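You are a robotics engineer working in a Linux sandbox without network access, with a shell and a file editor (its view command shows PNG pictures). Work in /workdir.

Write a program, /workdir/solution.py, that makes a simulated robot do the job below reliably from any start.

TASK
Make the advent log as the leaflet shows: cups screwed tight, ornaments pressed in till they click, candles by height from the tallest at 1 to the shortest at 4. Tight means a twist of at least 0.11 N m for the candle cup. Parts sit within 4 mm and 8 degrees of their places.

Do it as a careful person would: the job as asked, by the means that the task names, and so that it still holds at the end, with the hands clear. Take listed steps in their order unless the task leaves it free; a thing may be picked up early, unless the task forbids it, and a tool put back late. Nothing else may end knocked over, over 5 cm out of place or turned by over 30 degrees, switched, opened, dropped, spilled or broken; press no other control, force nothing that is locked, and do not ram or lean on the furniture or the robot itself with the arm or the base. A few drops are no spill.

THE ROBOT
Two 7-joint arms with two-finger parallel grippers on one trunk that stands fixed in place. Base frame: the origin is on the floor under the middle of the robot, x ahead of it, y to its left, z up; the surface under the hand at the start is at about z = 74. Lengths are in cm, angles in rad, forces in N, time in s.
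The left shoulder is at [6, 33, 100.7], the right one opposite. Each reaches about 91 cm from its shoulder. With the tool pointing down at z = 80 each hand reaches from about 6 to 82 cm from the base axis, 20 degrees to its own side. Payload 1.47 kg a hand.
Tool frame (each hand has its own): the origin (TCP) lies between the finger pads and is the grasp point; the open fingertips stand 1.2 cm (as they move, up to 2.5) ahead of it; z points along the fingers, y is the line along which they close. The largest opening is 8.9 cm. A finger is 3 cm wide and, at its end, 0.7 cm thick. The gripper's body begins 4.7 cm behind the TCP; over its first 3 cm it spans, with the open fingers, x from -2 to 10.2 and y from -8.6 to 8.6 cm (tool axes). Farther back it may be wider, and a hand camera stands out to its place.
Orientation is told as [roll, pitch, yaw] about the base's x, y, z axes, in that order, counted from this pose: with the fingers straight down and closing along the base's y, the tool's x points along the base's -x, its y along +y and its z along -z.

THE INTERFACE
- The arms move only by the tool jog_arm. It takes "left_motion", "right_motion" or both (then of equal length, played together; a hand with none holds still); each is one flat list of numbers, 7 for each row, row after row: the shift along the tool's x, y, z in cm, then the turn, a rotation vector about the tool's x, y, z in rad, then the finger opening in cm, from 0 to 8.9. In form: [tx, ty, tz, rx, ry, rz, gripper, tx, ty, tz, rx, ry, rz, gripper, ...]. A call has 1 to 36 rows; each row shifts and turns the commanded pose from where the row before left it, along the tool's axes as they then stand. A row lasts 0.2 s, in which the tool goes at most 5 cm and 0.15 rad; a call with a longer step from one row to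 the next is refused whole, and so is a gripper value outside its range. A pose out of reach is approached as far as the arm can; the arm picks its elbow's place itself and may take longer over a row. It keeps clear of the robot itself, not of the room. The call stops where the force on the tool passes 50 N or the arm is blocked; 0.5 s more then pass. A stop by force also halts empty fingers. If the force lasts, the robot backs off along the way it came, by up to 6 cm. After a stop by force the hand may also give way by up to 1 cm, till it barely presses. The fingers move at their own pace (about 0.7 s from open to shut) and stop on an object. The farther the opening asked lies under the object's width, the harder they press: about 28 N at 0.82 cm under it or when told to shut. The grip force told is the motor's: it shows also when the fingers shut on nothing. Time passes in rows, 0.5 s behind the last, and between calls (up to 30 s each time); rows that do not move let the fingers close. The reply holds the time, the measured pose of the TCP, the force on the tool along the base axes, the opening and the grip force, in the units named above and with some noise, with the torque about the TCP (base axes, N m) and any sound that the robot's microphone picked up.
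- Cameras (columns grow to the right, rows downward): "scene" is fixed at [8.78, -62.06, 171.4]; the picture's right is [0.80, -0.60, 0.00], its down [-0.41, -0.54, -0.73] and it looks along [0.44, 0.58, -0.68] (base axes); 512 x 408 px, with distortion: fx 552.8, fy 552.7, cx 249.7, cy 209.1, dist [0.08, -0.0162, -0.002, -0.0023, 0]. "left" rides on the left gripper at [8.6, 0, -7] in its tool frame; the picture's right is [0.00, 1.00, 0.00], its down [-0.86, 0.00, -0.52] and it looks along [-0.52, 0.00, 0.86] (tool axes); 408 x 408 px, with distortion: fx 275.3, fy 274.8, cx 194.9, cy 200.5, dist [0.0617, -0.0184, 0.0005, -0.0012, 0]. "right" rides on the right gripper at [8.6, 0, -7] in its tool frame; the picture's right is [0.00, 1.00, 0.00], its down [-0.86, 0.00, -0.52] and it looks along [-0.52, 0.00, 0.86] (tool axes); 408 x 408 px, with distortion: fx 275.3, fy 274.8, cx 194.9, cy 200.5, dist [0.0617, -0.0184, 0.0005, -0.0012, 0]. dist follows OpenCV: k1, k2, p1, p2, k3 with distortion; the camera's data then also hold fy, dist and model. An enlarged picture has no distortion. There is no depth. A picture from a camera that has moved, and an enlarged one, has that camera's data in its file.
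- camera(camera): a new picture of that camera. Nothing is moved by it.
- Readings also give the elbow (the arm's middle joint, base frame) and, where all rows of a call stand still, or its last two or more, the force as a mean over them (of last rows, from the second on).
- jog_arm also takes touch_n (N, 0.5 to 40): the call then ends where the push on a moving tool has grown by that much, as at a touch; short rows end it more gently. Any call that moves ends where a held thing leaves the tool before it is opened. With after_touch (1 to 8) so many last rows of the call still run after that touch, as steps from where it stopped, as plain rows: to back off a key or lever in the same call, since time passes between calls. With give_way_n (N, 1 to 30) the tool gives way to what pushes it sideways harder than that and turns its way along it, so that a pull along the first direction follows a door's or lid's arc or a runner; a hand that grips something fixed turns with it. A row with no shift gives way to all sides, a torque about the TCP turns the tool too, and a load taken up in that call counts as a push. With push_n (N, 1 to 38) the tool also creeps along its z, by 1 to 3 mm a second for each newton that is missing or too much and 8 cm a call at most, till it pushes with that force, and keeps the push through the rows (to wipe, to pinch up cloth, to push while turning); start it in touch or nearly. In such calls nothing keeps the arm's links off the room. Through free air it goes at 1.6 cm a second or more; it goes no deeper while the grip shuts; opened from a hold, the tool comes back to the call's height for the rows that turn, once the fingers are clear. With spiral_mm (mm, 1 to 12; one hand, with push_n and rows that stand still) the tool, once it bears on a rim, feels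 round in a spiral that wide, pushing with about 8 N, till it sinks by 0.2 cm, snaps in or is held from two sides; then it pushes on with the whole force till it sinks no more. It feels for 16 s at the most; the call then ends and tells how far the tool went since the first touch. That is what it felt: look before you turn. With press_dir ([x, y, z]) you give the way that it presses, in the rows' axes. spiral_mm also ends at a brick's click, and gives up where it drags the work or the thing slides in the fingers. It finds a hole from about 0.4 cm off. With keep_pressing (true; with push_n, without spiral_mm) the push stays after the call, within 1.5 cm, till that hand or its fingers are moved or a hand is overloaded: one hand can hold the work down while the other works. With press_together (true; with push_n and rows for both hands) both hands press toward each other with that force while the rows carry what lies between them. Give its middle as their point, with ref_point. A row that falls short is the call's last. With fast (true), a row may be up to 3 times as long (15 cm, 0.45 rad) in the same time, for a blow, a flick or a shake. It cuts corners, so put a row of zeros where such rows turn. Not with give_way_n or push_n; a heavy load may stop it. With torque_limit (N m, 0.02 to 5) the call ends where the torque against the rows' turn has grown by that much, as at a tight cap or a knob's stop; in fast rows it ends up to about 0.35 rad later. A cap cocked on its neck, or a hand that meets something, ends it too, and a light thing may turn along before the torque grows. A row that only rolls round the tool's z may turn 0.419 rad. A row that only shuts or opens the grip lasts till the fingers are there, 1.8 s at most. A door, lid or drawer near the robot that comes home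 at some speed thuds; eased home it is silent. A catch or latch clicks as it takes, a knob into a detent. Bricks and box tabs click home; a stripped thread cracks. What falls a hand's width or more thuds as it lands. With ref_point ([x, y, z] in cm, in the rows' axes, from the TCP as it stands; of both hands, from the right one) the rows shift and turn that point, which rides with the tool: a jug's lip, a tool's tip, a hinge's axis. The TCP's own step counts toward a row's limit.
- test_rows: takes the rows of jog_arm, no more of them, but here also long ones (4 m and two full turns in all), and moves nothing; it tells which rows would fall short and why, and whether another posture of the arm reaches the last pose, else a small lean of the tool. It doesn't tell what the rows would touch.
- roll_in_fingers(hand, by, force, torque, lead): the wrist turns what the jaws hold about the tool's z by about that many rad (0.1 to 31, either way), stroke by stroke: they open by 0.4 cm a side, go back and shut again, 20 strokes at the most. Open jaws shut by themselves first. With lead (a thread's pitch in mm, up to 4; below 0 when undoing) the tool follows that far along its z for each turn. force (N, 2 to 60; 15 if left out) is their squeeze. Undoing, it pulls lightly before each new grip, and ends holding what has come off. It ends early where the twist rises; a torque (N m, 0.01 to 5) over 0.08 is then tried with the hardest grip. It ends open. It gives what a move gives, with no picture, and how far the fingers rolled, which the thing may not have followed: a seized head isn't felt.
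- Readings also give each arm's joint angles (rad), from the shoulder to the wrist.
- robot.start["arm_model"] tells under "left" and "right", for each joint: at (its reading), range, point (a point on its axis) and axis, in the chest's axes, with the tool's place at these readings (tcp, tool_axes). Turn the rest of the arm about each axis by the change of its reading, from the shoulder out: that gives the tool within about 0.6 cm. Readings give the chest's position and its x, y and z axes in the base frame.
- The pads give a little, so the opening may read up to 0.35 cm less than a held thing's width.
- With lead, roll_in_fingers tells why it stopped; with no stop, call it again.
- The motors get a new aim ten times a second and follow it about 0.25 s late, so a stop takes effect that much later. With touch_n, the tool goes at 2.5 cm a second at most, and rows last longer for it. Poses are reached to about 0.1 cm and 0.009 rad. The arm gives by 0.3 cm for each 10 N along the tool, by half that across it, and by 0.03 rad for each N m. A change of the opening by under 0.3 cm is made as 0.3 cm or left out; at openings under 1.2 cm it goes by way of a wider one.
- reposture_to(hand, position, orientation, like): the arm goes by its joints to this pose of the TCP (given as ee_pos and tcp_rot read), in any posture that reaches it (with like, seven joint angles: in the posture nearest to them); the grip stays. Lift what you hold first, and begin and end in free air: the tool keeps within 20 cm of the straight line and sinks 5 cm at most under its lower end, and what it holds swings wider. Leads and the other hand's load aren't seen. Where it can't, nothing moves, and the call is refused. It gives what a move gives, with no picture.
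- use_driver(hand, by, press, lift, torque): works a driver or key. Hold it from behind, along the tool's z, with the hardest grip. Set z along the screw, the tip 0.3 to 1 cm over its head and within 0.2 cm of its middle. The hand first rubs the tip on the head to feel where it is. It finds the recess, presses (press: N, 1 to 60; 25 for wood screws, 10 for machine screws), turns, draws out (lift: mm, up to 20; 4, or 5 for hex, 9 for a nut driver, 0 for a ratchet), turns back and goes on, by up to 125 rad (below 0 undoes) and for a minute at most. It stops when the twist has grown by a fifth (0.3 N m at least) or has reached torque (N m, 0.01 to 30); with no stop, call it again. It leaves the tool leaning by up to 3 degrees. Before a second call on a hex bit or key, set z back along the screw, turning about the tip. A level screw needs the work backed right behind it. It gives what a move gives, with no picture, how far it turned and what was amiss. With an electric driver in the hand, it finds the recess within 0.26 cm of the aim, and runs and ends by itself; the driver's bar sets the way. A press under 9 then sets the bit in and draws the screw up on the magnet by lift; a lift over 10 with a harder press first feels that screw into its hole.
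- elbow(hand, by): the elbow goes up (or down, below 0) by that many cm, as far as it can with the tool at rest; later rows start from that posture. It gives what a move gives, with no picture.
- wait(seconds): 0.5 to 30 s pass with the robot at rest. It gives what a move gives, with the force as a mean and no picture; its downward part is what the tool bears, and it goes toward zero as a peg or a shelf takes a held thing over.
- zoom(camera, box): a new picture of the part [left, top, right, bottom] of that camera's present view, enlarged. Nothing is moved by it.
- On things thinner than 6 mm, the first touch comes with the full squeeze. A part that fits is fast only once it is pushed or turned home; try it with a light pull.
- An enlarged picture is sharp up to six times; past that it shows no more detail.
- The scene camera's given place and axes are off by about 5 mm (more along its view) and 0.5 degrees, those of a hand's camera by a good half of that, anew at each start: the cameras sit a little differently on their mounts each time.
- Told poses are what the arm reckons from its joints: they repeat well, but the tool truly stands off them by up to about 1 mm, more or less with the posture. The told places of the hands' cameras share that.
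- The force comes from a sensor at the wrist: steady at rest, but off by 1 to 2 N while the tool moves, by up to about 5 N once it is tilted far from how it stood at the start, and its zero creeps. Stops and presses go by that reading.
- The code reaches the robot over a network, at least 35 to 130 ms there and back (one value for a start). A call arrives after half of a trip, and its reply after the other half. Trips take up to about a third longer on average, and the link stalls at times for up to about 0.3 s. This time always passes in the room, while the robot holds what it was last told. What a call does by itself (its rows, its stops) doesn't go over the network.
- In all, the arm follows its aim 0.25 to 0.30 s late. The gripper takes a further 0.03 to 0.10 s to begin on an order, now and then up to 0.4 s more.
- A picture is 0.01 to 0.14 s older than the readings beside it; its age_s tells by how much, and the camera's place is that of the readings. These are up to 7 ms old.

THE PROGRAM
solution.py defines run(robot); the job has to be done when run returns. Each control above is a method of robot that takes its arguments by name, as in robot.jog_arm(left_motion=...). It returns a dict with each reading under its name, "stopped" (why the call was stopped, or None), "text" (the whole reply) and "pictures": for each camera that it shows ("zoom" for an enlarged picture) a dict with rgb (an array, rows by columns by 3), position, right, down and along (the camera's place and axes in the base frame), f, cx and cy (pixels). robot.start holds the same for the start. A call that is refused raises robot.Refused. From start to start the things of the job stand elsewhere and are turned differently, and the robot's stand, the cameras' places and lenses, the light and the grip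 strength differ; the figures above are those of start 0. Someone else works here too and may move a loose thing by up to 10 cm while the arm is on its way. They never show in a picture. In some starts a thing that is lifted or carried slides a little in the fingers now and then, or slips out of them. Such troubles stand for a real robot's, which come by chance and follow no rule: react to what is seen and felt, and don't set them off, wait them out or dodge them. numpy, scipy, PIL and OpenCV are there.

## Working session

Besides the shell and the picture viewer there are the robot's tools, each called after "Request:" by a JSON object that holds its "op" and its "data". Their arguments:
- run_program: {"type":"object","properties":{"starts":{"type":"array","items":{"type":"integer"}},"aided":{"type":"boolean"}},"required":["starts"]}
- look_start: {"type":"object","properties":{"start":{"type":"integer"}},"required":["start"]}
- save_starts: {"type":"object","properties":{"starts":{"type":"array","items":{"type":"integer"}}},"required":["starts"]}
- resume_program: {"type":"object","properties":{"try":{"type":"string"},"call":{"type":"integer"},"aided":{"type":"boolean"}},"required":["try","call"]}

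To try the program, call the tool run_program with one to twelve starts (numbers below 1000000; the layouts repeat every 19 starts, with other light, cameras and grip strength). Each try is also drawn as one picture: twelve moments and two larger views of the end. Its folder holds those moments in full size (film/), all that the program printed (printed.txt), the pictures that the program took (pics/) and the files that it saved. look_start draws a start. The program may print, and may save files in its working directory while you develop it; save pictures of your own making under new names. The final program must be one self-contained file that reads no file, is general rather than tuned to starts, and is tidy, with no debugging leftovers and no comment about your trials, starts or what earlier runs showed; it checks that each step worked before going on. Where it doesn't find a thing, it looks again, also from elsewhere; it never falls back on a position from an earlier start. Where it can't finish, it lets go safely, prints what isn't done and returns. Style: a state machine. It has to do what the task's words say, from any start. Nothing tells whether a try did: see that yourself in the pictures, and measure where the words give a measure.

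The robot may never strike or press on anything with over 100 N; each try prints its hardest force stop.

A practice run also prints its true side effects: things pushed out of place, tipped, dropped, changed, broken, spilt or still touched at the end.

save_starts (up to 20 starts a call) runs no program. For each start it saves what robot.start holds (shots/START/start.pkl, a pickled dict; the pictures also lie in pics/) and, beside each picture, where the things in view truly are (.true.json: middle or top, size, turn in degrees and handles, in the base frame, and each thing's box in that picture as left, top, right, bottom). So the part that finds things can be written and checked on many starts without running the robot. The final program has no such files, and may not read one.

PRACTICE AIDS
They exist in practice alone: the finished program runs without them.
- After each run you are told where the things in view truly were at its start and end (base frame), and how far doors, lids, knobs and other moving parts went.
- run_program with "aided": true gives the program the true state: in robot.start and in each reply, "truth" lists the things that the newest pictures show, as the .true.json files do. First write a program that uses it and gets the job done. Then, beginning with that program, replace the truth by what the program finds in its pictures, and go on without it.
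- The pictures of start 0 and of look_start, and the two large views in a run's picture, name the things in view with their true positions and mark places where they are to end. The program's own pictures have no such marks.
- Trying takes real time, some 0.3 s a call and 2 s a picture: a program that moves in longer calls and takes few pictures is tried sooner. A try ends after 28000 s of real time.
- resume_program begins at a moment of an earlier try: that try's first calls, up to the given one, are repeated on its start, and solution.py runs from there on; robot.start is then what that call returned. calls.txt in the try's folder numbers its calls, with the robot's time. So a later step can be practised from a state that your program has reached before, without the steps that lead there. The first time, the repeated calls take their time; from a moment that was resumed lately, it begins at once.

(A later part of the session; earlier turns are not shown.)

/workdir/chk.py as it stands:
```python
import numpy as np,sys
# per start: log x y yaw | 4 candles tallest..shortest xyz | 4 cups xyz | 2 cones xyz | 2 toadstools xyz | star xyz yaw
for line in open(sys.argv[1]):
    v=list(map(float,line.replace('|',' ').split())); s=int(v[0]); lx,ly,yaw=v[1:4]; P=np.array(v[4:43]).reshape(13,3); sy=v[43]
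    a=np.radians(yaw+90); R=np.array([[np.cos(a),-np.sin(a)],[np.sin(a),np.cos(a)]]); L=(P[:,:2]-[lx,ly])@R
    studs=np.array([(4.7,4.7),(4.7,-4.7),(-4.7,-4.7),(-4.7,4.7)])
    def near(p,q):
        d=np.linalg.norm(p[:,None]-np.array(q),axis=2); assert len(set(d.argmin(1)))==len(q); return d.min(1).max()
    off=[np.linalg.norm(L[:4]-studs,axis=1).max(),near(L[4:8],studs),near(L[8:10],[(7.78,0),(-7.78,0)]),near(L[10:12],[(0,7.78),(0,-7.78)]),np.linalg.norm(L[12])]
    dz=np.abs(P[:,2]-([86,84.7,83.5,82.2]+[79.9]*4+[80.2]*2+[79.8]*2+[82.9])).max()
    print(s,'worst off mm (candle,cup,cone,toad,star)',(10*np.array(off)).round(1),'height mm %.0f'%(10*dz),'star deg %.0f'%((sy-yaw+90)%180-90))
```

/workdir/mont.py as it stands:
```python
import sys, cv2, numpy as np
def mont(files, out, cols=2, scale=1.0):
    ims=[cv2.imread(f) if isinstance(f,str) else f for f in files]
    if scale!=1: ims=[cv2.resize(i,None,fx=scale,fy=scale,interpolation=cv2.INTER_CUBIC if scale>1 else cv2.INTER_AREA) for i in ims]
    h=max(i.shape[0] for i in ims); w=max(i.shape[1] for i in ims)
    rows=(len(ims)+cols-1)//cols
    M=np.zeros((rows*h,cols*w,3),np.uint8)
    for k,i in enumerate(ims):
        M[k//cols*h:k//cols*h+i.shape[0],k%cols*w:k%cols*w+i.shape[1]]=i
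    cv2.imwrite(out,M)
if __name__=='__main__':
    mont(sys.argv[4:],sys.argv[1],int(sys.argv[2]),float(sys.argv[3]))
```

Request:
{"op": "run_program", "data": {"starts": [381,382,383,384,385,386,387,388,389,390,391,392]}}

```text
start 381: the program ran to its end; ended at 1119 s after 731 calls; force stops 0; side effects: none; picture: runs/038_start381/film.png
truly, at the start (base frame, cm): log slice middle [59.8, -7.0, 76.6], turned -90.0 degrees; tallest candle middle [69.2, 16.6, 80.6], turned 74.0 degrees; tall candle middle [67.5, 10.8, 79.4], turned 74.0 degrees; short candle middle [70.9, 22.3, 78.1], turned 74.0 degrees; shortest candle middle [63.0, 18.4, 76.9], turned 74.0 degrees; candle cup middle [61.8, 23.5, 77.0], turned -88.0 degrees; candle cup middle [47.9, 13.6, 75.4], turned -107.0 degrees; candle cup middle [71.2, -24.2, 75.4], turned -100.0 degrees; candle cup middle [68.6, -37.5, 77.0], turned 124.0 degrees; frosted cone middle [52.5, -20.2, 75.5], turned -41.0 degrees; frosted cone middle [59.0, -38.1, 77.2], turned -83.0 degrees; wooden toadstool middle [57.5, -26.2, 76.8], turned -83.0 degrees; wooden toadstool middle [52.6, -38.9, 76.8], turned -83.0 degrees; star pick middle [64.7, -31.4, 79.9], turned -83.0 degrees; candle board middle [63.0, 18.4, 74.8], turned -106.0 degrees; pick board middle [58.3, -32.2, 74.8], turned -83.0 degrees
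truly, at the end (base frame, cm): log slice middle [59.8, -7.0, 76.6], turned -90.0 degrees; tallest candle middle [64.5, -2.2, 86.0], turned 54.0 degrees; tall candle middle [64.6, -11.7, 84.7], turned 52.0 degrees; short candle middle [55.2, -11.6, 83.5], turned 37.0 degrees; shortest candle middle [55.1, -2.3, 82.2], turned 52.0 degrees; candle cup middle [55.1, -2.3, 79.9], turned -96.0 degrees; candle cup middle [64.5, -2.2, 79.9], turned 127.0 degrees; candle cup middle [55.2, -11.7, 79.9], turned -133.0 degrees; candle cup middle [64.6, -11.6, 79.9], turned 152.0 degrees; frosted cone middle [67.6, -6.9, 80.2], turned 164.0 degrees; frosted cone middle [52.0, -7.0, 80.2], turned -46.0 degrees; wooden toadstool middle [59.9, -14.8, 79.8], turned -71.0 degrees; wooden toadstool middle [59.8, 0.8, 79.8], turned -48.0 degrees; star pick middle [59.8, -7.0, 82.9], turned -90.0 degrees; pick board middle [58.3, -32.2, 74.8], turned -83.0 degrees; candle board middle [63.0, 18.4, 74.8], turned -106.0 degrees
The advent log is made.

start 382: the program ran to its end; ended at 1101 s after 712 calls; force stops 0; side effects: none; picture: runs/038_start382/film.png
truly, at the start (base frame, cm): log slice middle [62.4, 9.0, 76.6], turned -92.0 degrees; tallest candle middle [69.1, 33.0, 80.6], turned 73.0 degrees; tall candle middle [67.3, 27.3, 79.4], turned 73.0 degrees; short candle middle [70.9, 38.7, 78.1], turned 73.0 degrees; shortest candle middle [62.9, 35.0, 76.9], turned 73.0 degrees; candle cup middle [56.5, 38.7, 77.0], turned -42.0 degrees; candle cup middle [55.3, 28.5, 77.0], turned -120.0 degrees; candle cup middle [68.1, -7.0, 77.0], turned 151.0 degrees; candle cup middle [74.6, -24.4, 75.4], turned 76.0 degrees; frosted cone middle [52.8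, -11.0, 77.2], turned -83.0 degrees; frosted cone middle [59.3, -25.7, 77.2], turned 111.0 degrees; wooden toadstool middle [59.2, -10.2, 76.8], turned -83.0 degrees; wooden toadstool middle [46.0, -23.4, 75.8], turned -178.0 degrees; star pick middle [66.4, -15.4, 79.9], turned -83.0 degrees; pick board middle [60.0, -16.2, 74.8], turned -83.0 degrees; candle board middle [62.9, 35.0, 74.8], turned -107.0 degrees
truly, at the end (base frame, cm): log slice middle [62.3, 9.0, 76.6], turned -92.0 degrees; tallest candle middle [67.1, 13.5, 86.0], turned 50.0 degrees; tall candle middle [66.8, 4.1, 84.7], turned 52.0 degrees; short candle middle [57.4, 4.5, 83.5], turned 34.0 degrees; shortest candle middle [57.7, 13.9, 82.2], turned 50.0 degrees; candle cup middle [57.7, 13.9, 79.9], turned -64.0 degrees; candle cup middle [66.8, 4.1, 79.9], turned -133.0 degrees; candle cup middle [57.4, 4.5, 79.9], turned 165.0 degrees; candle cup middle [67.1, 13.5, 79.9], turned 54.0 degrees; frosted cone middle [70.1, 8.7, 80.2], turned -80.0 degrees; frosted cone middle [54.5, 9.3, 80.2], turned 148.0 degrees; wooden toadstool middle [62.6, 16.8, 79.8], turned -61.0 degrees; wooden toadstool middle [62.0, 1.2, 79.8], turned -176.0 degrees; star pick middle [62.3, 9.0, 82.9], turned -93.0 degrees; candle board middle [62.9, 35.0, 74.8], turned -107.0 degrees; pick board middle [60.0, -16.2, 74.8], turned -83.0 degrees
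The advent log is made.

start 383: the program ran to its end; ended at 1282 s after 835 calls; force stops 0; side effects: none; picture: runs/038_start383/film.png
truly, at the start (base frame, cm): log slice middle [59.0, -5.8, 76.6], turned -91.0 degrees; tallest candle middle [67.3, 17.0, 80.6], turned 90.0 degrees; tall candle middle [67.3, 11.0, 79.4], turned 90.0 degrees; short candle middle [67.3, 23.0, 78.1], turned 90.0 degrees; shortest candle middle [60.8, 17.0, 76.9], turned 90.0 degrees; candle cup middle [57.1, 30.1, 75.4], turned 18.0 degrees; candle cup middle [51.9, 8.8, 77.0], turned 54.0 degrees; candle cup middle [64.0, -23.7, 77.0], turned 14.0 degrees; candle cup middle [68.3, -43.8, 75.4], turned 176.0 degrees; frosted cone middle [52.4, -26.0, 77.2], turned -84.0 degrees; frosted cone middle [52.5, -43.0, 75.4], turned -155.0 degrees; wooden toadstool middle [58.9, -25.3, 76.8], turned -84.0 degrees; wooden toadstool middle [43.9, -24.7, 76.3], turned -173.0 degrees; star pick middle [65.9, -30.6, 79.9], turned -84.0 degrees; candle board middle [60.8, 17.0, 74.8], turned -90.0 degrees; pick board middle [59.5, -31.3, 74.8], turned -84.0 degrees
truly, at the end (base frame, cm): log slice middle [59.0, -5.8, 76.6], turned -92.0 degrees; tallest candle middle [63.8, -1.2, 86.0], turned 69.0 degrees; tall candle middle [63.6, -10.6, 84.7], turned 79.0 degrees; short candle middle [54.2, -10.3, 83.5], turned 50.0 degrees; shortest candle middle [54.5, -1.0, 82.2], turned 77.0 degrees; candle cup middle [54.2, -10.3, 79.9], turned 47.0 degrees; candle cup middle [63.9, -1.2, 79.9], turned 50.0 degrees; candle cup middle [54.5, -0.9, 79.9], turned 39.0 degrees; candle cup middle [63.6, -10.6, 79.9], turned 169.0 degrees; frosted cone middle [51.2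, -5.6, 80.2], turned -61.0 degrees; frosted cone middle [66.8, -6.0, 80.2], turned 134.0 degrees; wooden toadstool middle [59.2, 2.0, 79.8], turned -63.0 degrees; wooden toadstool middle [58.8, -13.6, 79.8], turned 45.0 degrees; star pick middle [59.0, -5.8, 82.9], turned -92.0 degrees; pick board middle [59.5, -31.3, 74.8], turned -84.0 degrees; candle board middle [60.8, 17.0, 74.8], turned -90.0 degrees
The advent log is made.

start 384: the program ran to its end; ended at 1276 s after 884 calls; force stops 0; side effects: none; picture: runs/038_start384/film.png
truly, at the start (base frame, cm): log slice middle [62.3, 3.1, 76.6], turned -13.0 degrees; tallest candle middle [75.4, 29.8, 80.6], turned 92.0 degrees; tall candle middle [75.6, 23.8, 79.4], turned 92.0 degrees; short candle middle [75.3, 35.8, 78.1], turned 92.0 degrees; shortest candle middle [68.9, 29.7, 76.9], turned 92.0 degrees; candle cup middle [63.9, 33.5, 77.0], turned -23.0 degrees; candle cup middle [60.0, 25.1, 77.0], turned -143.0 degrees; candle cup middle [72.3, -15.0, 77.0], turned 90.0 degrees; candle cup middle [79.5, -28.7, 75.4], turned 84.0 degrees; frosted cone middle [59.3, -15.0, 77.2], turned -90.0 degrees; frosted cone middle [46.2, -19.7, 75.5], turned -80.0 degrees; wooden toadstool middle [65.8, -15.0, 76.8], turned -90.0 degrees; wooden toadstool middle [55.9, -35.1, 76.1], turned -142.0 degrees; star pick middle [72.3, -21.0, 79.9], turned -90.0 degrees; pick board middle [65.8, -21.0, 74.8], turned -90.0 degrees
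truly, at the end (base frame, cm): log slice middle [62.3, 3.1, 76.6], turned -12.0 degrees; tallest candle middle [58.7, 8.7, 86.0], turned 65.0 degrees; tall candle middle [67.8, 6.7, 84.7], turned 83.0 degrees; short candle middle [65.9, -2.5, 83.5], turned 56.0 degrees; shortest candle middle [56.7, -0.5, 82.2], turned 64.0 degrees; candle cup middle [58.7, 8.7, 79.9], turned -54.0 degrees; candle cup middle [56.7, -0.5, 79.9], turned -164.0 degrees; candle cup middle [65.9, -2.5, 79.9], turned 109.0 degrees; candle cup middle [67.9, 6.7, 79.9], turned 152.0 degrees; frosted cone middle [63.9, 10.7, 80.2], turned -44.0 degrees; frosted cone middle [60.7, -4.5, 80.2], turned 116.0 degrees; wooden toadstool middle [54.7, 4.7, 79.8], turned -68.0 degrees; wooden toadstool middle [69.9, 1.5, 79.8], turned 58.0 degrees; star pick middle [62.3, 3.1, 82.9], turned -11.0 degrees; pick board middle [65.8, -21.0, 74.8], turned -90.0 degrees; candle board middle [68.9, 29.7, 74.8], turned -88.0 degrees
The advent log is made.

start 385: the program ran to its end; ended at 1205 s after 793 calls; force stops 0; side effects: none; picture: runs/038_start385/film.png
truly, at the start (base frame, cm): log slice middle [60.1, -0.8, 76.6], turned -95.0 degrees; tallest candle middle [67.3, 22.0, 80.6], turned 90.0 degrees; tall candle middle [67.3, 16.0, 79.4], turned 90.0 degrees; short candle middle [63.1, 32.1, 77.7], turned -97.0 degrees; shortest candle middle [60.8, 22.0, 76.9], turned 90.0 degrees; candle cup middle [56.2, 27.3, 77.0], turned -80.0 degrees; candle cup middle [56.8, 16.4, 77.0], turned 84.0 degrees; candle cup middle [74.1, -21.3, 75.4], turned 114.0 degrees; candle cup middle [67.3, -32.0, 77.0], turned 90.0 degrees; frosted cone middle [47.2, -21.1, 75.4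], turned 149.0 degrees; frosted cone middle [75.1, -34.0, 75.5], turned -81.0 degrees; wooden toadstool middle [60.8, -20.0, 76.8], turned -90.0 degrees; wooden toadstool middle [54.3, -32.0, 76.8], turned -90.0 degrees; star pick middle [67.3, -26.0, 79.9], turned -90.0 degrees; candle board middle [60.8, 22.0, 74.8], turned -90.0 degrees; two-hook tree half middle [65.3, -79.9, 85.0], turned -90.0 degrees
truly, at the end (base frame, cm): log slice middle [60.0, -0.8, 76.6], turned -95.0 degrees; tallest candle middle [65.1, 3.4, 86.0], turned 68.0 degrees; tall candle middle [64.2, -5.9, 84.7], turned 80.0 degrees; short candle middle [54.9, -5.0, 83.5], turned -140.0 degrees; shortest candle middle [55.8, 4.3, 82.2], turned 72.0 degrees; candle cup middle [55.8, 4.3, 79.9], turned -101.0 degrees; candle cup middle [54.9, -5.0, 79.9], turned 74.0 degrees; candle cup middle [65.1, 3.5, 79.9], turned 138.0 degrees; candle cup middle [64.2, -5.9, 79.9], turned 127.0 degrees; frosted cone middle [67.8, -1.5, 80.2], turned -127.0 degrees; frosted cone middle [52.2, -0.1, 80.2], turned -19.0 degrees; wooden toadstool middle [60.7, 7.0, 79.8], turned -72.0 degrees; wooden toadstool middle [59.3, -8.6, 79.8], turned -66.0 degrees; star pick middle [60.0, -0.8, 82.9], turned -96.0 degrees; pick board middle [60.8, -26.0, 74.8], turned -90.0 degrees; candle board middle [60.8, 22.0, 74.8], turned -90.0 degrees
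The advent log is made.

start 386: the program ran to its end; ended at 1368 s after 934 calls; force stops 0; side effects: none; picture: runs/038_start386/film.png
truly, at the start (base frame, cm): log slice middle [64.0, -7.1, 76.6], turned 6.0 degrees; tallest candle middle [70.8, 19.1, 80.6], turned 97.0 degrees; tall candle middle [71.5, 13.1, 79.4], turned 97.0 degrees; short candle middle [77.0, 25.7, 77.7], turned 154.0 degrees; shortest candle middle [64.4, 18.3, 76.9], turned 97.0 degrees; candle cup middle [59.7, 25.9, 77.0], turned -179.0 degrees; candle cup middle [59.8, 13.1, 77.0], turned 146.0 degrees; candle cup middle [77.7, -25.3, 75.4], turned -117.0 degrees; candle cup middle [67.5, -30.8, 77.0], turned 80.0 degrees; frosted cone middle [78.2, -30.0, 75.5], turned 51.0 degrees; frosted cone middle [83.0, -43.2, 75.5], turned -71.0 degrees; wooden toadstool middle [65.8, -25.0, 76.8], turned -90.0 degrees; wooden toadstool middle [59.3, -37.0, 76.8], turned -90.0 degrees; star pick middle [72.3, -31.0, 79.9], turned -90.0 degrees; candle board middle [64.4, 18.3, 74.8], turned -83.0 degrees
truly, at the end (base frame, cm): log slice middle [64.0, -7.1, 76.6], turned 6.0 degrees; tallest candle middle [58.9, -2.9, 86.0], turned 68.0 degrees; tall candle middle [68.2, -1.9, 84.7], turned 89.0 degrees; short candle middle [69.2, -11.3, 83.5], turned 141.0 degrees; shortest candle middle [59.8, -12.3, 82.2], turned 79.0 degrees; candle cup middle [59.8, -12.2, 79.9], turned 155.0 degrees; candle cup middle [58.9, -2.9, 79.9], turned 137.0 degrees; candle cup middle [68.2, -1.9, 79.9], turned -98.0 degrees; candle cup middle [69.2, -11.3, 79.9], turned 104.0 degrees; frosted cone middle [64.8, -14.8, 80.2], turned -38.0 degrees; frosted cone middle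 [63.2, 0.7, 80.2], turned -144.0 degrees; wooden toadstool middle [56.3, -7.9, 79.8], turned -76.0 degrees; wooden toadstool middle [71.8, -6.3, 79.8], turned -72.0 degrees; star pick middle [64.0, -7.1, 82.9], turned 6.0 degrees; pick board middle [65.8, -31.0, 74.8], turned -90.0 degrees; candle board middle [64.4, 18.3, 74.8], turned -83.0 degrees
carry: stopped (right hand): the held thing left the tool; the commanded pose is now the measured one
The advent log is made.

start 387: the program ran to its end; ended at 1184 s after 781 calls; force stops 0; side effects: none; picture: runs/038_start387/film.png
truly, at the start (base frame, cm): log slice middle [52.7, 8.2, 76.6], turned 76.0 degrees; tallest candle middle [67.3, 32.0, 80.6], turned 90.0 degrees; tall candle middle [67.3, 26.0, 79.4], turned 90.0 degrees; short candle middle [71.0, 42.1, 77.7], turned -155.0 degrees; shortest candle middle [60.8, 32.0, 76.9], turned 90.0 degrees; candle cup middle [56.8, 44.8, 75.4], turned -15.0 degrees; candle cup middle [54.6, 29.5, 77.0], turned 50.0 degrees; candle cup middle [67.3, -10.0, 77.0], turned 90.0 degrees; candle cup middle [67.3, -22.0, 77.0], turned 90.0 degrees; frosted cone middle [77.8, -21.9, 75.4], turned 51.0 degrees; frosted cone middle [60.8, -22.0, 77.2], turned -90.0 degrees; wooden toadstool middle [60.8, -10.0, 76.8], turned -90.0 degrees; wooden toadstool middle [50.5, -16.3, 76.8], turned 145.0 degrees; star pick middle [67.3, -16.0, 79.9], turned -90.0 degrees; two-hook tree half middle [65.3, -69.9, 85.0], turned -90.0 degrees
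truly, at the end (base frame, cm): log slice middle [52.7, 8.2, 76.6], turned 75.0 degrees; tallest candle middle [47.0, 4.9, 86.0], turned 59.0 degrees; tall candle middle [49.4, 14.0, 84.7], turned 68.0 degrees; short candle middle [58.5, 11.6, 83.5], turned 179.0 degrees; shortest candle middle [56.1, 2.5, 82.2], turned 57.0 degrees; candle cup middle [49.4, 14.0, 79.9], turned -82.0 degrees; candle cup middle [56.1, 2.5, 79.9], turned 36.0 degrees; candle cup middle [47.0, 4.9, 79.9], turned 109.0 degrees; candle cup middle [58.5, 11.6, 79.9], turned 137.0 degrees; frosted cone middle [45.2, 10.2, 80.2], turned -1.0 degrees; frosted cone middle [60.3, 6.2, 80.2], turned -76.0 degrees; wooden toadstool middle [50.8, 0.7, 79.8], turned -76.0 degrees; wooden toadstool middle [54.7, 15.8, 79.8], turned 164.0 degrees; star pick middle [52.7, 8.2, 82.9], turned -103.0 degrees; candle board middle [60.7, 32.0, 74.8], turned -90.0 degrees; pick board middle [60.8, -16.0, 74.8], turned -90.0 degrees
The advent log is made.

start 388: the program ran to its end; ended at 1146 s after 748 calls; force stops 0; side effects: none; picture: runs/038_start388/film.png
truly, at the start (base frame, cm): log slice middle [59.4, 2.6, 76.6], turned -94.0 degrees; tallest candle middle [74.8, 26.6, 80.6], turned 77.0 degrees; tall candle middle [73.4, 20.8, 79.4], turned 77.0 degrees; short candle middle [76.2, 32.4, 78.1], turned 77.0 degrees; shortest candle middle [68.5, 28.1, 76.9], turned 77.0 degrees; candle cup middle [63.2, 30.9, 77.0], turned 152.0 degrees; candle cup middle [63.9, 20.6, 77.0], turned 106.0 degrees; candle cup middle [79.4, -19.5, 75.4], turned 62.0 degrees; candle cup middle [67.9, -22.1, 77.0], turned -58.0 degrees; frosted cone middle [59.3, -15.0, 77.2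], turned -90.0 degrees; frosted cone middle [65.8, -27.0, 77.2], turned -90.0 degrees; wooden toadstool middle [65.8, -15.0, 76.8], turned -90.0 degrees; wooden toadstool middle [50.6, -17.9, 76.1], turned 166.0 degrees; star pick middle [72.3, -21.0, 79.9], turned -90.0 degrees; pick board middle [65.8, -21.0, 74.8], turned -90.0 degrees
truly, at the end (base frame, cm): log slice middle [59.2, 2.6, 76.6], turned -93.0 degrees; tallest candle middle [64.1, 7.0, 86.0], turned 60.0 degrees; tall candle middle [63.6, -2.4, 84.7], turned 57.0 degrees; short candle middle [54.3, -1.9, 83.5], turned 51.0 degrees; shortest candle middle [54.7, 7.5, 82.2], turned 48.0 degrees; candle cup middle [54.3, -1.9, 79.9], turned 134.0 degrees; candle cup middle [63.6, -2.4, 79.9], turned 98.0 degrees; candle cup middle [54.8, 7.5, 79.9], turned 56.0 degrees; candle cup middle [64.2, 7.0, 79.9], turned -31.0 degrees; frosted cone middle [51.4, 3.0, 80.2], turned -67.0 degrees; frosted cone middle [67.0, 2.1, 80.2], turned -64.0 degrees; wooden toadstool middle [58.8, -5.2, 79.8], turned -76.0 degrees; wooden toadstool middle [59.6, 10.3, 79.8], turned -18.0 degrees; star pick middle [59.2, 2.6, 82.9], turned -93.0 degrees; pick board middle [65.8, -21.0, 74.8], turned -90.0 degrees; candle board middle [68.5, 28.1, 74.8], turned -103.0 degrees
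The advent log is made.

start 389: the program ran to its end; ended at 1346 s after 878 calls; force stops 0; side effects: none; picture: runs/038_start389/film.png
truly, at the start (base frame, cm): log slice middle [65.3, 5.0, 76.6], turned -88.0 degrees; tallest candle middle [72.6, 27.6, 80.6], turned 88.0 degrees; tall candle middle [72.4, 21.6, 79.4], turned 88.0 degrees; short candle middle [72.8, 33.6, 78.1], turned 88.0 degrees; shortest candle middle [66.1, 27.8, 76.9], turned 88.0 degrees; candle cup middle [64.5, 34.5, 77.0], turned -47.0 degrees; candle cup middle [53.1, 26.2, 75.4], turned 60.0 degrees; candle cup middle [72.9, -14.5, 77.0], turned 85.0 degrees; candle cup middle [74.0, -28.9, 77.0], turned -80.0 degrees; frosted cone middle [67.2, -8.3, 75.6], turned 11.0 degrees; frosted cone middle [82.5, -22.8, 75.5], turned -9.0 degrees; wooden toadstool middle [54.4, -11.9, 75.7], turned 163.0 degrees; wooden toadstool middle [58.9, -25.3, 76.8], turned -95.0 degrees; star pick middle [72.4, -20.4, 79.9], turned -95.0 degrees; two-hook tree half middle [70.3, -74.9, 85.0], turned -90.0 degrees; candle board middle [66.1, 27.8, 74.8], turned -92.0 degrees
truly, at the end (base frame, cm): log slice middle [65.1, 5.0, 76.6], turned -89.0 degrees; tallest candle middle [69.7, 9.8, 86.0], turned 67.0 degrees; tall candle middle [69.9, 0.4, 84.7], turned 80.0 degrees; short candle middle [60.5, 0.2, 83.5], turned 58.0 degrees; shortest candle middle [60.3, 9.6, 82.2], turned 72.0 degrees; candle cup middle [60.5, 0.2, 79.9], turned -73.0 degrees; candle cup middle [69.9, 0.4, 79.9], turned -91.0 degrees; candle cup middle [69.7, 9.8, 79.9], turned 126.0 degrees; candle cup middle [60.3, 9.6, 79.9], turned -42.0 degrees; frosted cone middle [72.9, 5.2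, 80.2], turned 32.0 degrees; frosted cone middle [57.3, 4.9, 80.2], turned -75.0 degrees; wooden toadstool middle [65.2, -2.8, 79.8], turned -89.0 degrees; wooden toadstool middle [64.9, 12.8, 79.8], turned -26.0 degrees; star pick middle [65.1, 5.0, 82.9], turned -89.0 degrees; candle board middle [66.0, 27.8, 74.8], turned -92.0 degrees; pick board middle [65.9, -20.0, 74.8], turned -95.0 degrees
grasp: the cup has slipped out
The advent log is made.

start 390: the program ran to its end; ended at 1129 s after 761 calls; force stops 0; side effects: none; picture: runs/038_start390/film.png
truly, at the start (base frame, cm): log slice middle [63.5, 4.7, 76.6], turned -179.0 degrees; tallest candle middle [74.8, 26.8, 80.6], turned 87.0 degrees; tall candle middle [74.6, 20.8, 79.4], turned 87.0 degrees; short candle middle [75.1, 32.8, 78.1], turned 87.0 degrees; shortest candle middle [68.3, 27.1, 76.9], turned 87.0 degrees; candle cup middle [66.6, 36.1, 77.0], turned 45.0 degrees; candle cup middle [61.5, 24.5, 77.0], turned -104.0 degrees; candle cup middle [78.2, -21.6, 75.4], turned -78.0 degrees; candle cup middle [72.4, -30.3, 77.0], turned -78.0 degrees; frosted cone middle [58.6, -10.2, 75.5], turned 9.0 degrees; frosted cone middle [65.3, -28.5, 77.2], turned -83.0 degrees; wooden toadstool middle [63.9, -16.6, 76.8], turned -83.0 degrees; wooden toadstool middle [58.9, -29.3, 76.8], turned -83.0 degrees; star pick middle [68.1, -7.2, 75.7], turned 176.0 degrees; pick board middle [64.6, -22.6, 74.8], turned -83.0 degrees
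truly, at the end (base frame, cm): log slice middle [63.4, 4.7, 76.6], turned -179.0 degrees; tallest candle middle [68.2, 0.1, 86.0], turned 58.0 degrees; tall candle middle [58.8, -0.1, 84.7], turned 69.0 degrees; short candle middle [58.6, 9.3, 83.5], turned 67.0 degrees; shortest candle middle [68.0, 9.5, 82.2], turned 66.0 degrees; candle cup middle [58.8, -0.1, 79.9], turned 11.0 degrees; candle cup middle [68.0, 9.5, 79.9], turned -114.0 degrees; candle cup middle [68.2, 0.1, 79.9], turned -125.0 degrees; candle cup middle [58.6, 9.3, 79.9], turned -29.0 degrees; frosted cone middle [63.2, 12.5, 80.2], turned 150.0 degrees; frosted cone middle [63.6, -3.1, 80.2], turned -55.0 degrees; wooden toadstool middle [55.6, 4.6, 79.8], turned -62.0 degrees; wooden toadstool middle [71.2, 4.9, 79.8], turned -85.0 degrees; star pick middle [63.4, 4.7, 82.9], turned -178.0 degrees; pick board middle [64.6, -22.6, 74.8], turned -83.0 degrees; candle board middle [68.3, 27.1, 74.8], turned -93.0 degrees
The advent log is made.

start 391: the program ran to its end; ended at 1128 s after 766 calls; force stops 0; side effects: none; picture: runs/038_start391/film.png
truly, at the start (base frame, cm): log slice middle [59.4, 5.1, 76.6], turned -90.0 degrees; tallest candle middle [65.0, 29.0, 80.6], turned 97.0 degrees; tall candle middle [65.7, 23.0, 79.4], turned 97.0 degrees; short candle middle [64.3, 34.9, 78.1], turned 97.0 degrees; shortest candle middle [58.6, 28.2, 76.9], turned 97.0 degrees; candle cup middle [55.3, 33.5, 77.0], turned 115.0 degrees; candle cup middle [54.8, 25.8, 77.0], turned 105.0 degrees; candle cup middle [66.1, -16.7, 77.0], turned 91.0 degrees; candle cup middle [74.3, -27.8, 75.4], turned -77.0 degrees; frosted cone middle [53.1, -16.9, 77.2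], turned -89.0 degrees; frosted cone middle [59.7, -28.8, 77.2], turned -89.0 degrees; wooden toadstool middle [59.6, -16.8, 76.8], turned -89.0 degrees; wooden toadstool middle [53.2, -28.9, 76.8], turned -89.0 degrees; star pick middle [67.0, -8.6, 74.7], turned -80.0 degrees; pick board middle [59.7, -22.8, 74.8], turned -89.0 degrees; candle board middle [58.6, 28.2, 74.8], turned -83.0 degrees
truly, at the end (base frame, cm): log slice middle [59.4, 5.1, 76.6], turned -90.0 degrees; tallest candle middle [64.1, 9.8, 86.0], turned 74.0 degrees; tall candle middle [64.1, 0.4, 84.7], turned 85.0 degrees; short candle middle [54.7, 0.4, 83.5], turned 66.0 degrees; shortest candle middle [54.7, 9.8, 82.2], turned 78.0 degrees; candle cup middle [64.1, 0.4, 79.9], turned 93.0 degrees; candle cup middle [54.7, 9.8, 79.9], turned 91.0 degrees; candle cup middle [54.7, 0.4, 79.9], turned 117.0 degrees; candle cup middle [64.1, 9.8, 79.9], turned 13.0 degrees; frosted cone middle [51.6, 5.1, 80.2], turned -60.0 degrees; frosted cone middle [67.2, 5.1, 80.2], turned -20.0 degrees; wooden toadstool middle [59.4, -2.7, 79.8], turned -81.0 degrees; wooden toadstool middle [59.4, 12.9, 79.8], turned -20.0 degrees; star pick middle [59.4, 5.1, 82.9], turned -91.0 degrees; candle board middle [58.7, 28.3, 74.8], turned -83.0 degrees; pick board middle [59.7, -22.8, 74.8], turned -89.0 degrees
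The advent log is made.

start 392: the program ran to its end; ended at 1505 s after 1073 calls; force stops 0; side effects: none; picture: runs/038_start392/film.png
truly, at the start (base frame, cm): log slice middle [63.0, -1.6, 76.6], turned -88.0 degrees; tallest candle middle [66.4, 22.0, 80.6], turned 89.0 degrees; tall candle middle [66.3, 16.0, 79.4], turned 89.0 degrees; short candle middle [71.2, 31.1, 77.7], turned 159.0 degrees; shortest candle middle [59.9, 22.1, 76.9], turned 89.0 degrees; candle cup middle [55.0, 24.8, 77.0], turned -54.0 degrees; candle cup middle [51.2, 14.1, 77.0], turned 44.0 degrees; candle cup middle [70.5, -17.2, 77.0], turned 8.0 degrees; candle cup middle [72.1, -35.6, 75.4], turned -9.0 degrees; frosted cone middle [54.3, -20.0, 77.2], turned -90.0 degrees; frosted cone middle [64.7, -38.4, 75.4], turned -82.0 degrees; wooden toadstool middle [60.8, -20.0, 76.8], turned -90.0 degrees; wooden toadstool middle [54.3, -32.0, 76.8], turned -90.0 degrees; star pick middle [66.5, -15.5, 75.7], turned 55.0 degrees; candle board middle [59.9, 22.1, 74.8], turned -91.0 degrees; pick board middle [60.8, -26.0, 74.8], turned -90.0 degrees
truly, at the end (base frame, cm): log slice middle [63.0, -1.6, 76.6], turned -88.0 degrees; tallest candle middle [67.5, 3.2, 86.0], turned 72.0 degrees; tall candle middle [67.8, -6.2, 84.7], turned 67.0 degrees; short candle middle [58.4, -6.5, 83.5], turned 118.0 degrees; shortest candle middle [58.1, 2.9, 82.2], turned 73.0 degrees; candle cup middle [58.1, 2.9, 79.9], turned -78.0 degrees; candle cup middle [67.5, 3.2, 79.9], turned 46.0 degrees; candle cup middle [67.8, -6.2, 79.9], turned 20.0 degrees; candle cup middle [58.4, -6.5, 79.9], turned 29.0 degrees; frosted cone middle [70.8, -1.4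, 80.2], turned -24.0 degrees; frosted cone middle [55.2, -1.9, 80.2], turned 86.0 degrees; wooden toadstool middle [63.2, -9.4, 79.8], turned -79.0 degrees; wooden toadstool middle [62.7, 6.1, 79.8], turned -49.0 degrees; star pick middle [63.0, -1.6, 82.9], turned -88.0 degrees; pick board middle [60.8, -26.0, 74.8], turned -90.0 degrees; candle board middle [59.9, 22.2, 74.8], turned -91.0 degrees
grasp: the cup was not caught well
The advent log is made.
```

```bash
cd /workdir; cat > r038.txt <<'E'
381 59.8 -7.0 -90 | 64.5 -2.2 86.0 64.6 -11.7 84.7 55.2 -11.6 83.5 55.1 -2.3 82.2 | 55.1 -2.3 79.9 64.5 -2.2 79.9 55.2 -11.7 79.9 64.6 -11.6 79.9 | 67.6 -6.9 80.2 52.0 -7.0 80.2 | 59.9 -14.8 79.8 59.8 0.8 79.8 | 59.8 -7.0 82.9 -90
382 62.3 9.0 -92 | 67.1 13.5 86.0 66.8 4.1 84.7 57.4 4.5 83.5 57.7 13.9 82.2 | 57.7 13.9 79.9 66.8 4.1 79.9 57.4 4.5 79.9 67.1 13.5 79.9 | 70.1 8.7 80.2 54.5 9.3 80.2 | 62.6 16.8 79.8 62.0 1.2 79.8 | 62.3 9.0 82.9 -93
383 59.0 -5.8 -92 | 63.8 -1.2 86.0 63.6 -10.6 84.7 54.2 -10.3 83.5 54.5 -1.0 82.2 | 54.2 -10.3 79.9 63.9 -1.2 79.9 54.5 -0.9 79.9 63.6 -10.6 79.9 | 51.2 -5.6 80.2 66.8 -6.0 80.2 | 59.2 2.0 79.8 58.8 -13.6 79.8 | 59.0 -5.8 82.9 -92
384 62.3 3.1 -12 | 58.7 8.7 86.0 67.8 6.7 84.7 65.9 -2.5 83.5 56.7 -0.5 82.2 | 58.7 8.7 79.9 56.7 -0.5 79.9 65.9 -2.5 79.9 67.9 6.7 79.9 | 63.9 10.7 80.2 60.7 -4.5 80.2 | 54.7 4.7 79.8 69.9 1.5 79.8 | 62.3 3.1 82.9 -11
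385 60.0 -0.8 -95 | 65.1 3.4 86.0 64.2 -5.9 84.7 54.9 -5.0 83.5 55.8 4.3 82.2 | 55.8 4.3 79.9 54.9 -5.0 79.9 65.1 3.5 79.9 64.2 -5.9 79.9 | 67.8 -1.5 80.2 52.2 -0.1 80.2 | 60.7 7.0 79.8 59.3 -8.6 79.8 | 60.0 -0.8 82.9 -96
386 64.0 -7.1 6 | 58.9 -2.9 86.0 68.2 -1.9 84.7 69.2 -11.3 83.5 59.8 -12.3 82.2 | 59.8 -12.2 79.9 58.9 -2.9 79.9 68.2 -1.9 79.9 69.2 -11.3 79.9 | 64.8 -14.8 80.2 63.2 0.7 80.2 | 56.3 -7.9 79.8 71.8 -6.3 79.8 | 64.0 -7.1 82.9 6
387 52.7 8.2 75 | 47.0 4.9 86.0 49.4 14.0 84.7 58.5 11.6 83.5 56.1 2.5 82.2 | 49.4 14.0 79.9 56.1 2.5 79.9 47.0 4.9 79.9 58.5 11.6 79.9 | 45.2 10.2 80.2 60.3 6.2 80.2 | 50.8 0.7 79.8 54.7 15.8 79.8 | 52.7 8.2 82.9 -103
388 59.2 2.6 -93 | 64.1 7.0 86.0 63.6 -2.4 84.7 54.3 -1.9 83.5 54.7 7.5 82.2 | 54.3 -1.9 79.9 63.6 -2.4 79.9 54.8 7.5 79.9 64.2 7.0 79.9 | 51.4 3.0 80.2 67.0 2.1 80.2 | 58.8 -5.2 79.8 59.6 10.3 79.8 | 59.2 2.6 82.9 -93
389 65.1 5.0 -89 | 69.7 9.8 86.0 69.9 0.4 84.7 60.5 0.2 83.5 60.3 9.6 82.2 | 60.5 0.2 79.9 69.9 0.4 79.9 69.7 9.8 79.9 60.3 9.6 79.9 | 72.9 5.2 80.2 57.3 4.9 80.2 | 65.2 -2.8 79.8 64.9 12.8 79.8 | 65.1 5.0 82.9 -89
390 63.4 4.7 -179 | 68.2 0.1 86.0 58.8 -0.1 84.7 58.6 9.3 83.5 68.0 9.5 82.2 | 58.8 -0.1 79.9 68.0 9.5 79.9 68.2 0.1 79.9 58.6 9.3 79.9 | 63.2 12.5 80.2 63.6 -3.1 80.2 | 55.6 4.6 79.8 71.2 4.9 79.8 | 63.4 4.7 82.9 -178
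391 59.4 5.1 -90 | 64.1 9.8 86.0 64.1 0.4 84.7 54.7 0.4 83.5 54.7 9.8 82.2 | 64.1 0.4 79.9 54.7 9.8 79.9 54.7 0.4 79.9 64.1 9.8 79.9 | 51.6 5.1 80.2 67.2 5.1 80.2 | 59.4 -2.7 79.8 59.4 12.9 79.8 | 59.4 5.1 82.9 -91
392 63.0 -1.6 -88 | 67.5 3.2 86.0 67.8 -6.2 84.7 58.4 -6.5 83.5 58.1 2.9 82.2 | 58.1 2.9 79.9 67.5 3.2 79.9 67.8 -6.2 79.9 58.4 -6.5 79.9 | 70.8 -1.4 80.2 55.2 -1.9 80.2 | 63.2 -9.4 79.8 62.7 6.1 79.8 | 63.0 -1.6 82.9 -88
E
python3 chk.py r038.txt; cmp solution.py runs/038_start392/solution.py && cmp solution.py runs/037_start369/solution.py && echo "solution.py = the file that was run"; awk 'length>120' solution.py; grep -nE "open\(|pickle|truth|imread|imwrite|DEBUG|dbg|TODO|start [0-9]|print\(" solution.py; python3 mont.py /tmp/o.png 4 0.8 runs/038_start*/film/11_*.png
```

```text
381 worst off mm (candle,cup,cone,toad,star) [1.4 1.4 1.  1.  0. ] height mm 0 star deg 0
382 worst off mm (candle,cup,cone,toad,star) [0.8 0.8 0.4 0.4 0. ] height mm 0 star deg -1
383 worst off mm (candle,cup,cone,toad,star) [0.9 0.9 0.8 0.8 0. ] height mm 0 star deg 0
384 worst off mm (candle,cup,cone,toad,star) [0.8 0.3 0.2 0.2 0. ] height mm 0 star deg 1
385 worst off mm (candle,cup,cone,toad,star) [0.7 0.7 0.5 0.5 0. ] height mm 0 star deg -1
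386 worst off mm (candle,cup,cone,toad,star) [0.7 0.7 0.6 0.6 0. ] height mm 0 star deg 0
387 worst off mm (candle,cup,cone,toad,star) [1.  1.  0.9 1.1 0. ] height mm 0 star deg 2
388 worst off mm (candle,cup,cone,toad,star) [0.8 0.8 1.  0.7 0. ] height mm 0 star deg 0
389 worst off mm (candle,cup,cone,toad,star) [0.3 0.3 0.7 0.7 0. ] height mm 0 star deg 0
390 worst off mm (candle,cup,cone,toad,star) [0.3 0.3 0.7 0.7 0. ] height mm 0 star deg 1
391 worst off mm (candle,cup,cone,toad,star) [0.  0.  0.2 0.2 0. ] height mm 0 star deg -1
392 worst off mm (candle,cup,cone,toad,star) [0.9 0.9 0.8 0.8 0. ] height mm 0 star deg 0
solution.py = the file that was run
1172:            print('Warning:', self.stopped, sounds)
1624:    def in_the_open(self, arm, R):
1634:            return [self.in_the_open(arm, np.eye(3))]
1639:        return [self.in_the_open(arm, leaning(self.kind.lying, heading, np.pi / 2)) for heading in SPINS[::3]]
1642:        goals = [self.in_the_open(arm, turn(UP * heading) @ self.part.frame.R) for heading in SPINS[::6]]
1977:                print(f'{state.__name__}: {trouble}')
2234:                print(f'recover: {trouble}')
2251:            print(f'give_up: {trouble}')
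2256:        print('Not done: ' + ', '.join(left) if left else 'The advent log is made.')
```

View /tmp/o.png

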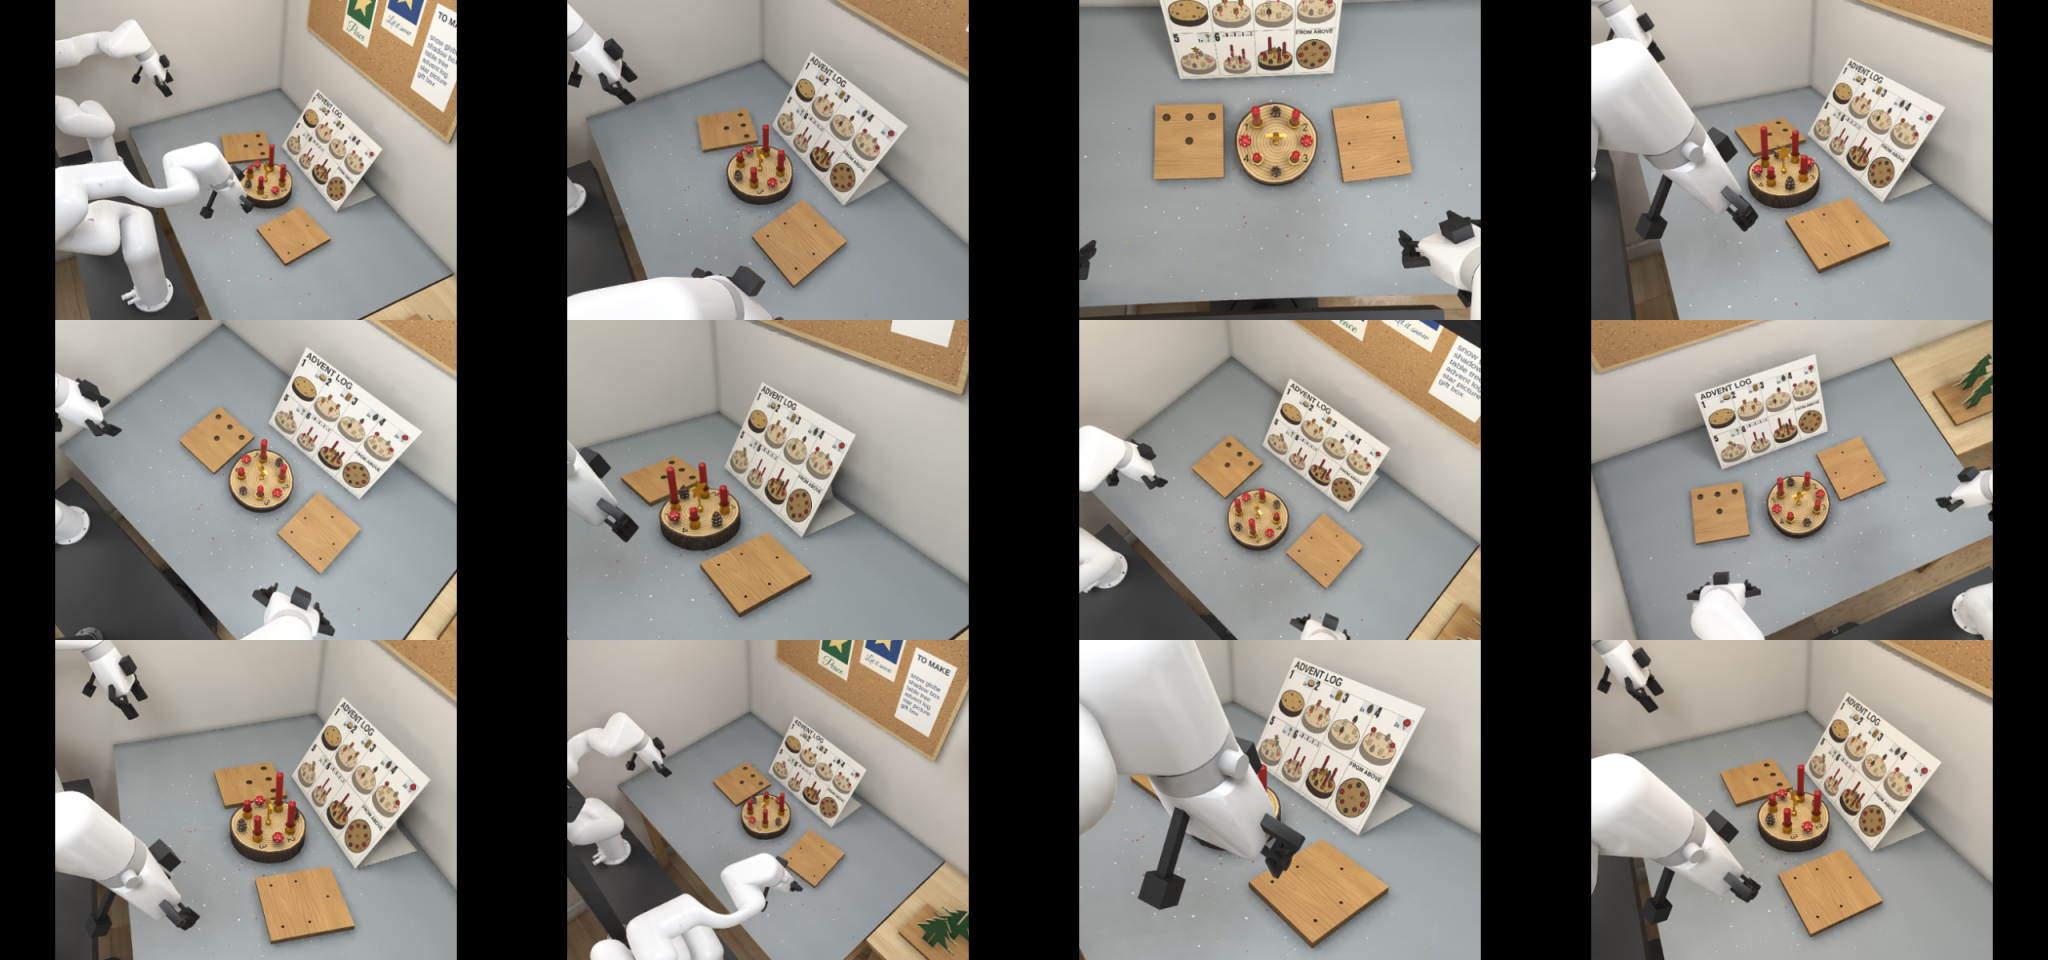

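```bash
cd /workdir && cmp solution.py $(find . -name final_037.py | head -1) && echo identical && python3 -m py_compile solution.py && echo compiles && wc -l solution.py && grep -nE "open\(|imwrite|imread|pickle|truth|np\.load|np\.save" solution.py; sed -n 1,40p solution.py
```

```text
identical
compiles
2324 solution.py
1624:    def in_the_open(self, arm, R):
1634:            return [self.in_the_open(arm, np.eye(3))]
1639:        return [self.in_the_open(arm, leaning(self.kind.lying, heading, np.pi / 2)) for heading in SPINS[::3]]
1642:        goals = [self.in_the_open(arm, turn(UP * heading) @ self.part.frame.R) for heading in SPINS[::6]]
"""Builds the advent log that the leaflet shows, with two arms and their hand cameras.

The job is a state machine (class Job, at the end). Lengths are in cm, angles in rad, forces in N.
"""
import functools
import itertools
import math
from collections import Counter
from dataclasses import dataclass, field, replace

import cv2
import numpy as np
from scipy.ndimage import uniform_filter
from scipy.optimize import least_squares
from scipy.sparse.csgraph import dijkstra
from scipy.spatial.distance import cdist
from scipy.spatial.transform import Rotation

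cv2.setNumThreads(1)

HANDS = ('left', 'right')
SIDE = {'left': 1, 'right': -1}
UP = np.array([0.0, 0.0, 1.0])

TABLE = 74.0
WORK_AREA = np.array([[28.0, -56.0], [90.0, 56.0]])
BOARD_SIZE = np.array([18.0, 20.0, 1.6])
SHEET_WIDTH, SHEET_LENGTH, SHEET_LEAN, STAND_DEPTH = 42.0, 29.7, math.radians(27), 19.3

# The log's own frame lies in its top face; x points to the hole between the numbers 1 and 2.
LOG_RADIUS, LOG_HEIGHT, STUD_HEIGHT, PEG_LENGTH = 10.8, 4.5, 0.8, 1.1
LOG_TOP = TABLE + LOG_HEIGHT
CUP_FLOOR, CUP_RIM, THREAD_LENGTH, THREAD_LEAD = 1.2, 2.8, 0.3, 0.1
STUDS = [(4.7, 4.7), (4.7, -4.7), (-4.7, -4.7), (-4.7, 4.7)]
HOLES = {'cone': [(7.78, 0.0), (-7.78, 0.0)], 'toadstool': [(0.0, 7.78), (0.0, -7.78)], 'star': [(0.0, 0.0)]}
DIGITS = [
    [(3.16, 7.49), (5.05, 7.49), (4.59, 7.93)],
    [(4.59, -7.02), (4.97, -7.2), (5.08, -7.59), (4.95, -7.95), (4.53, -8.06), (4.17, -7.88), (3.16, -7.02),
     (3.16, -8.16)],
    [(-4.77, -7.02), (-5.03, -7.38), (-5.03, -7.8), (-4.74, -8.11), (-4.35, -8.11), (-4.09, -7.9), (-4.02, -7.54),
```

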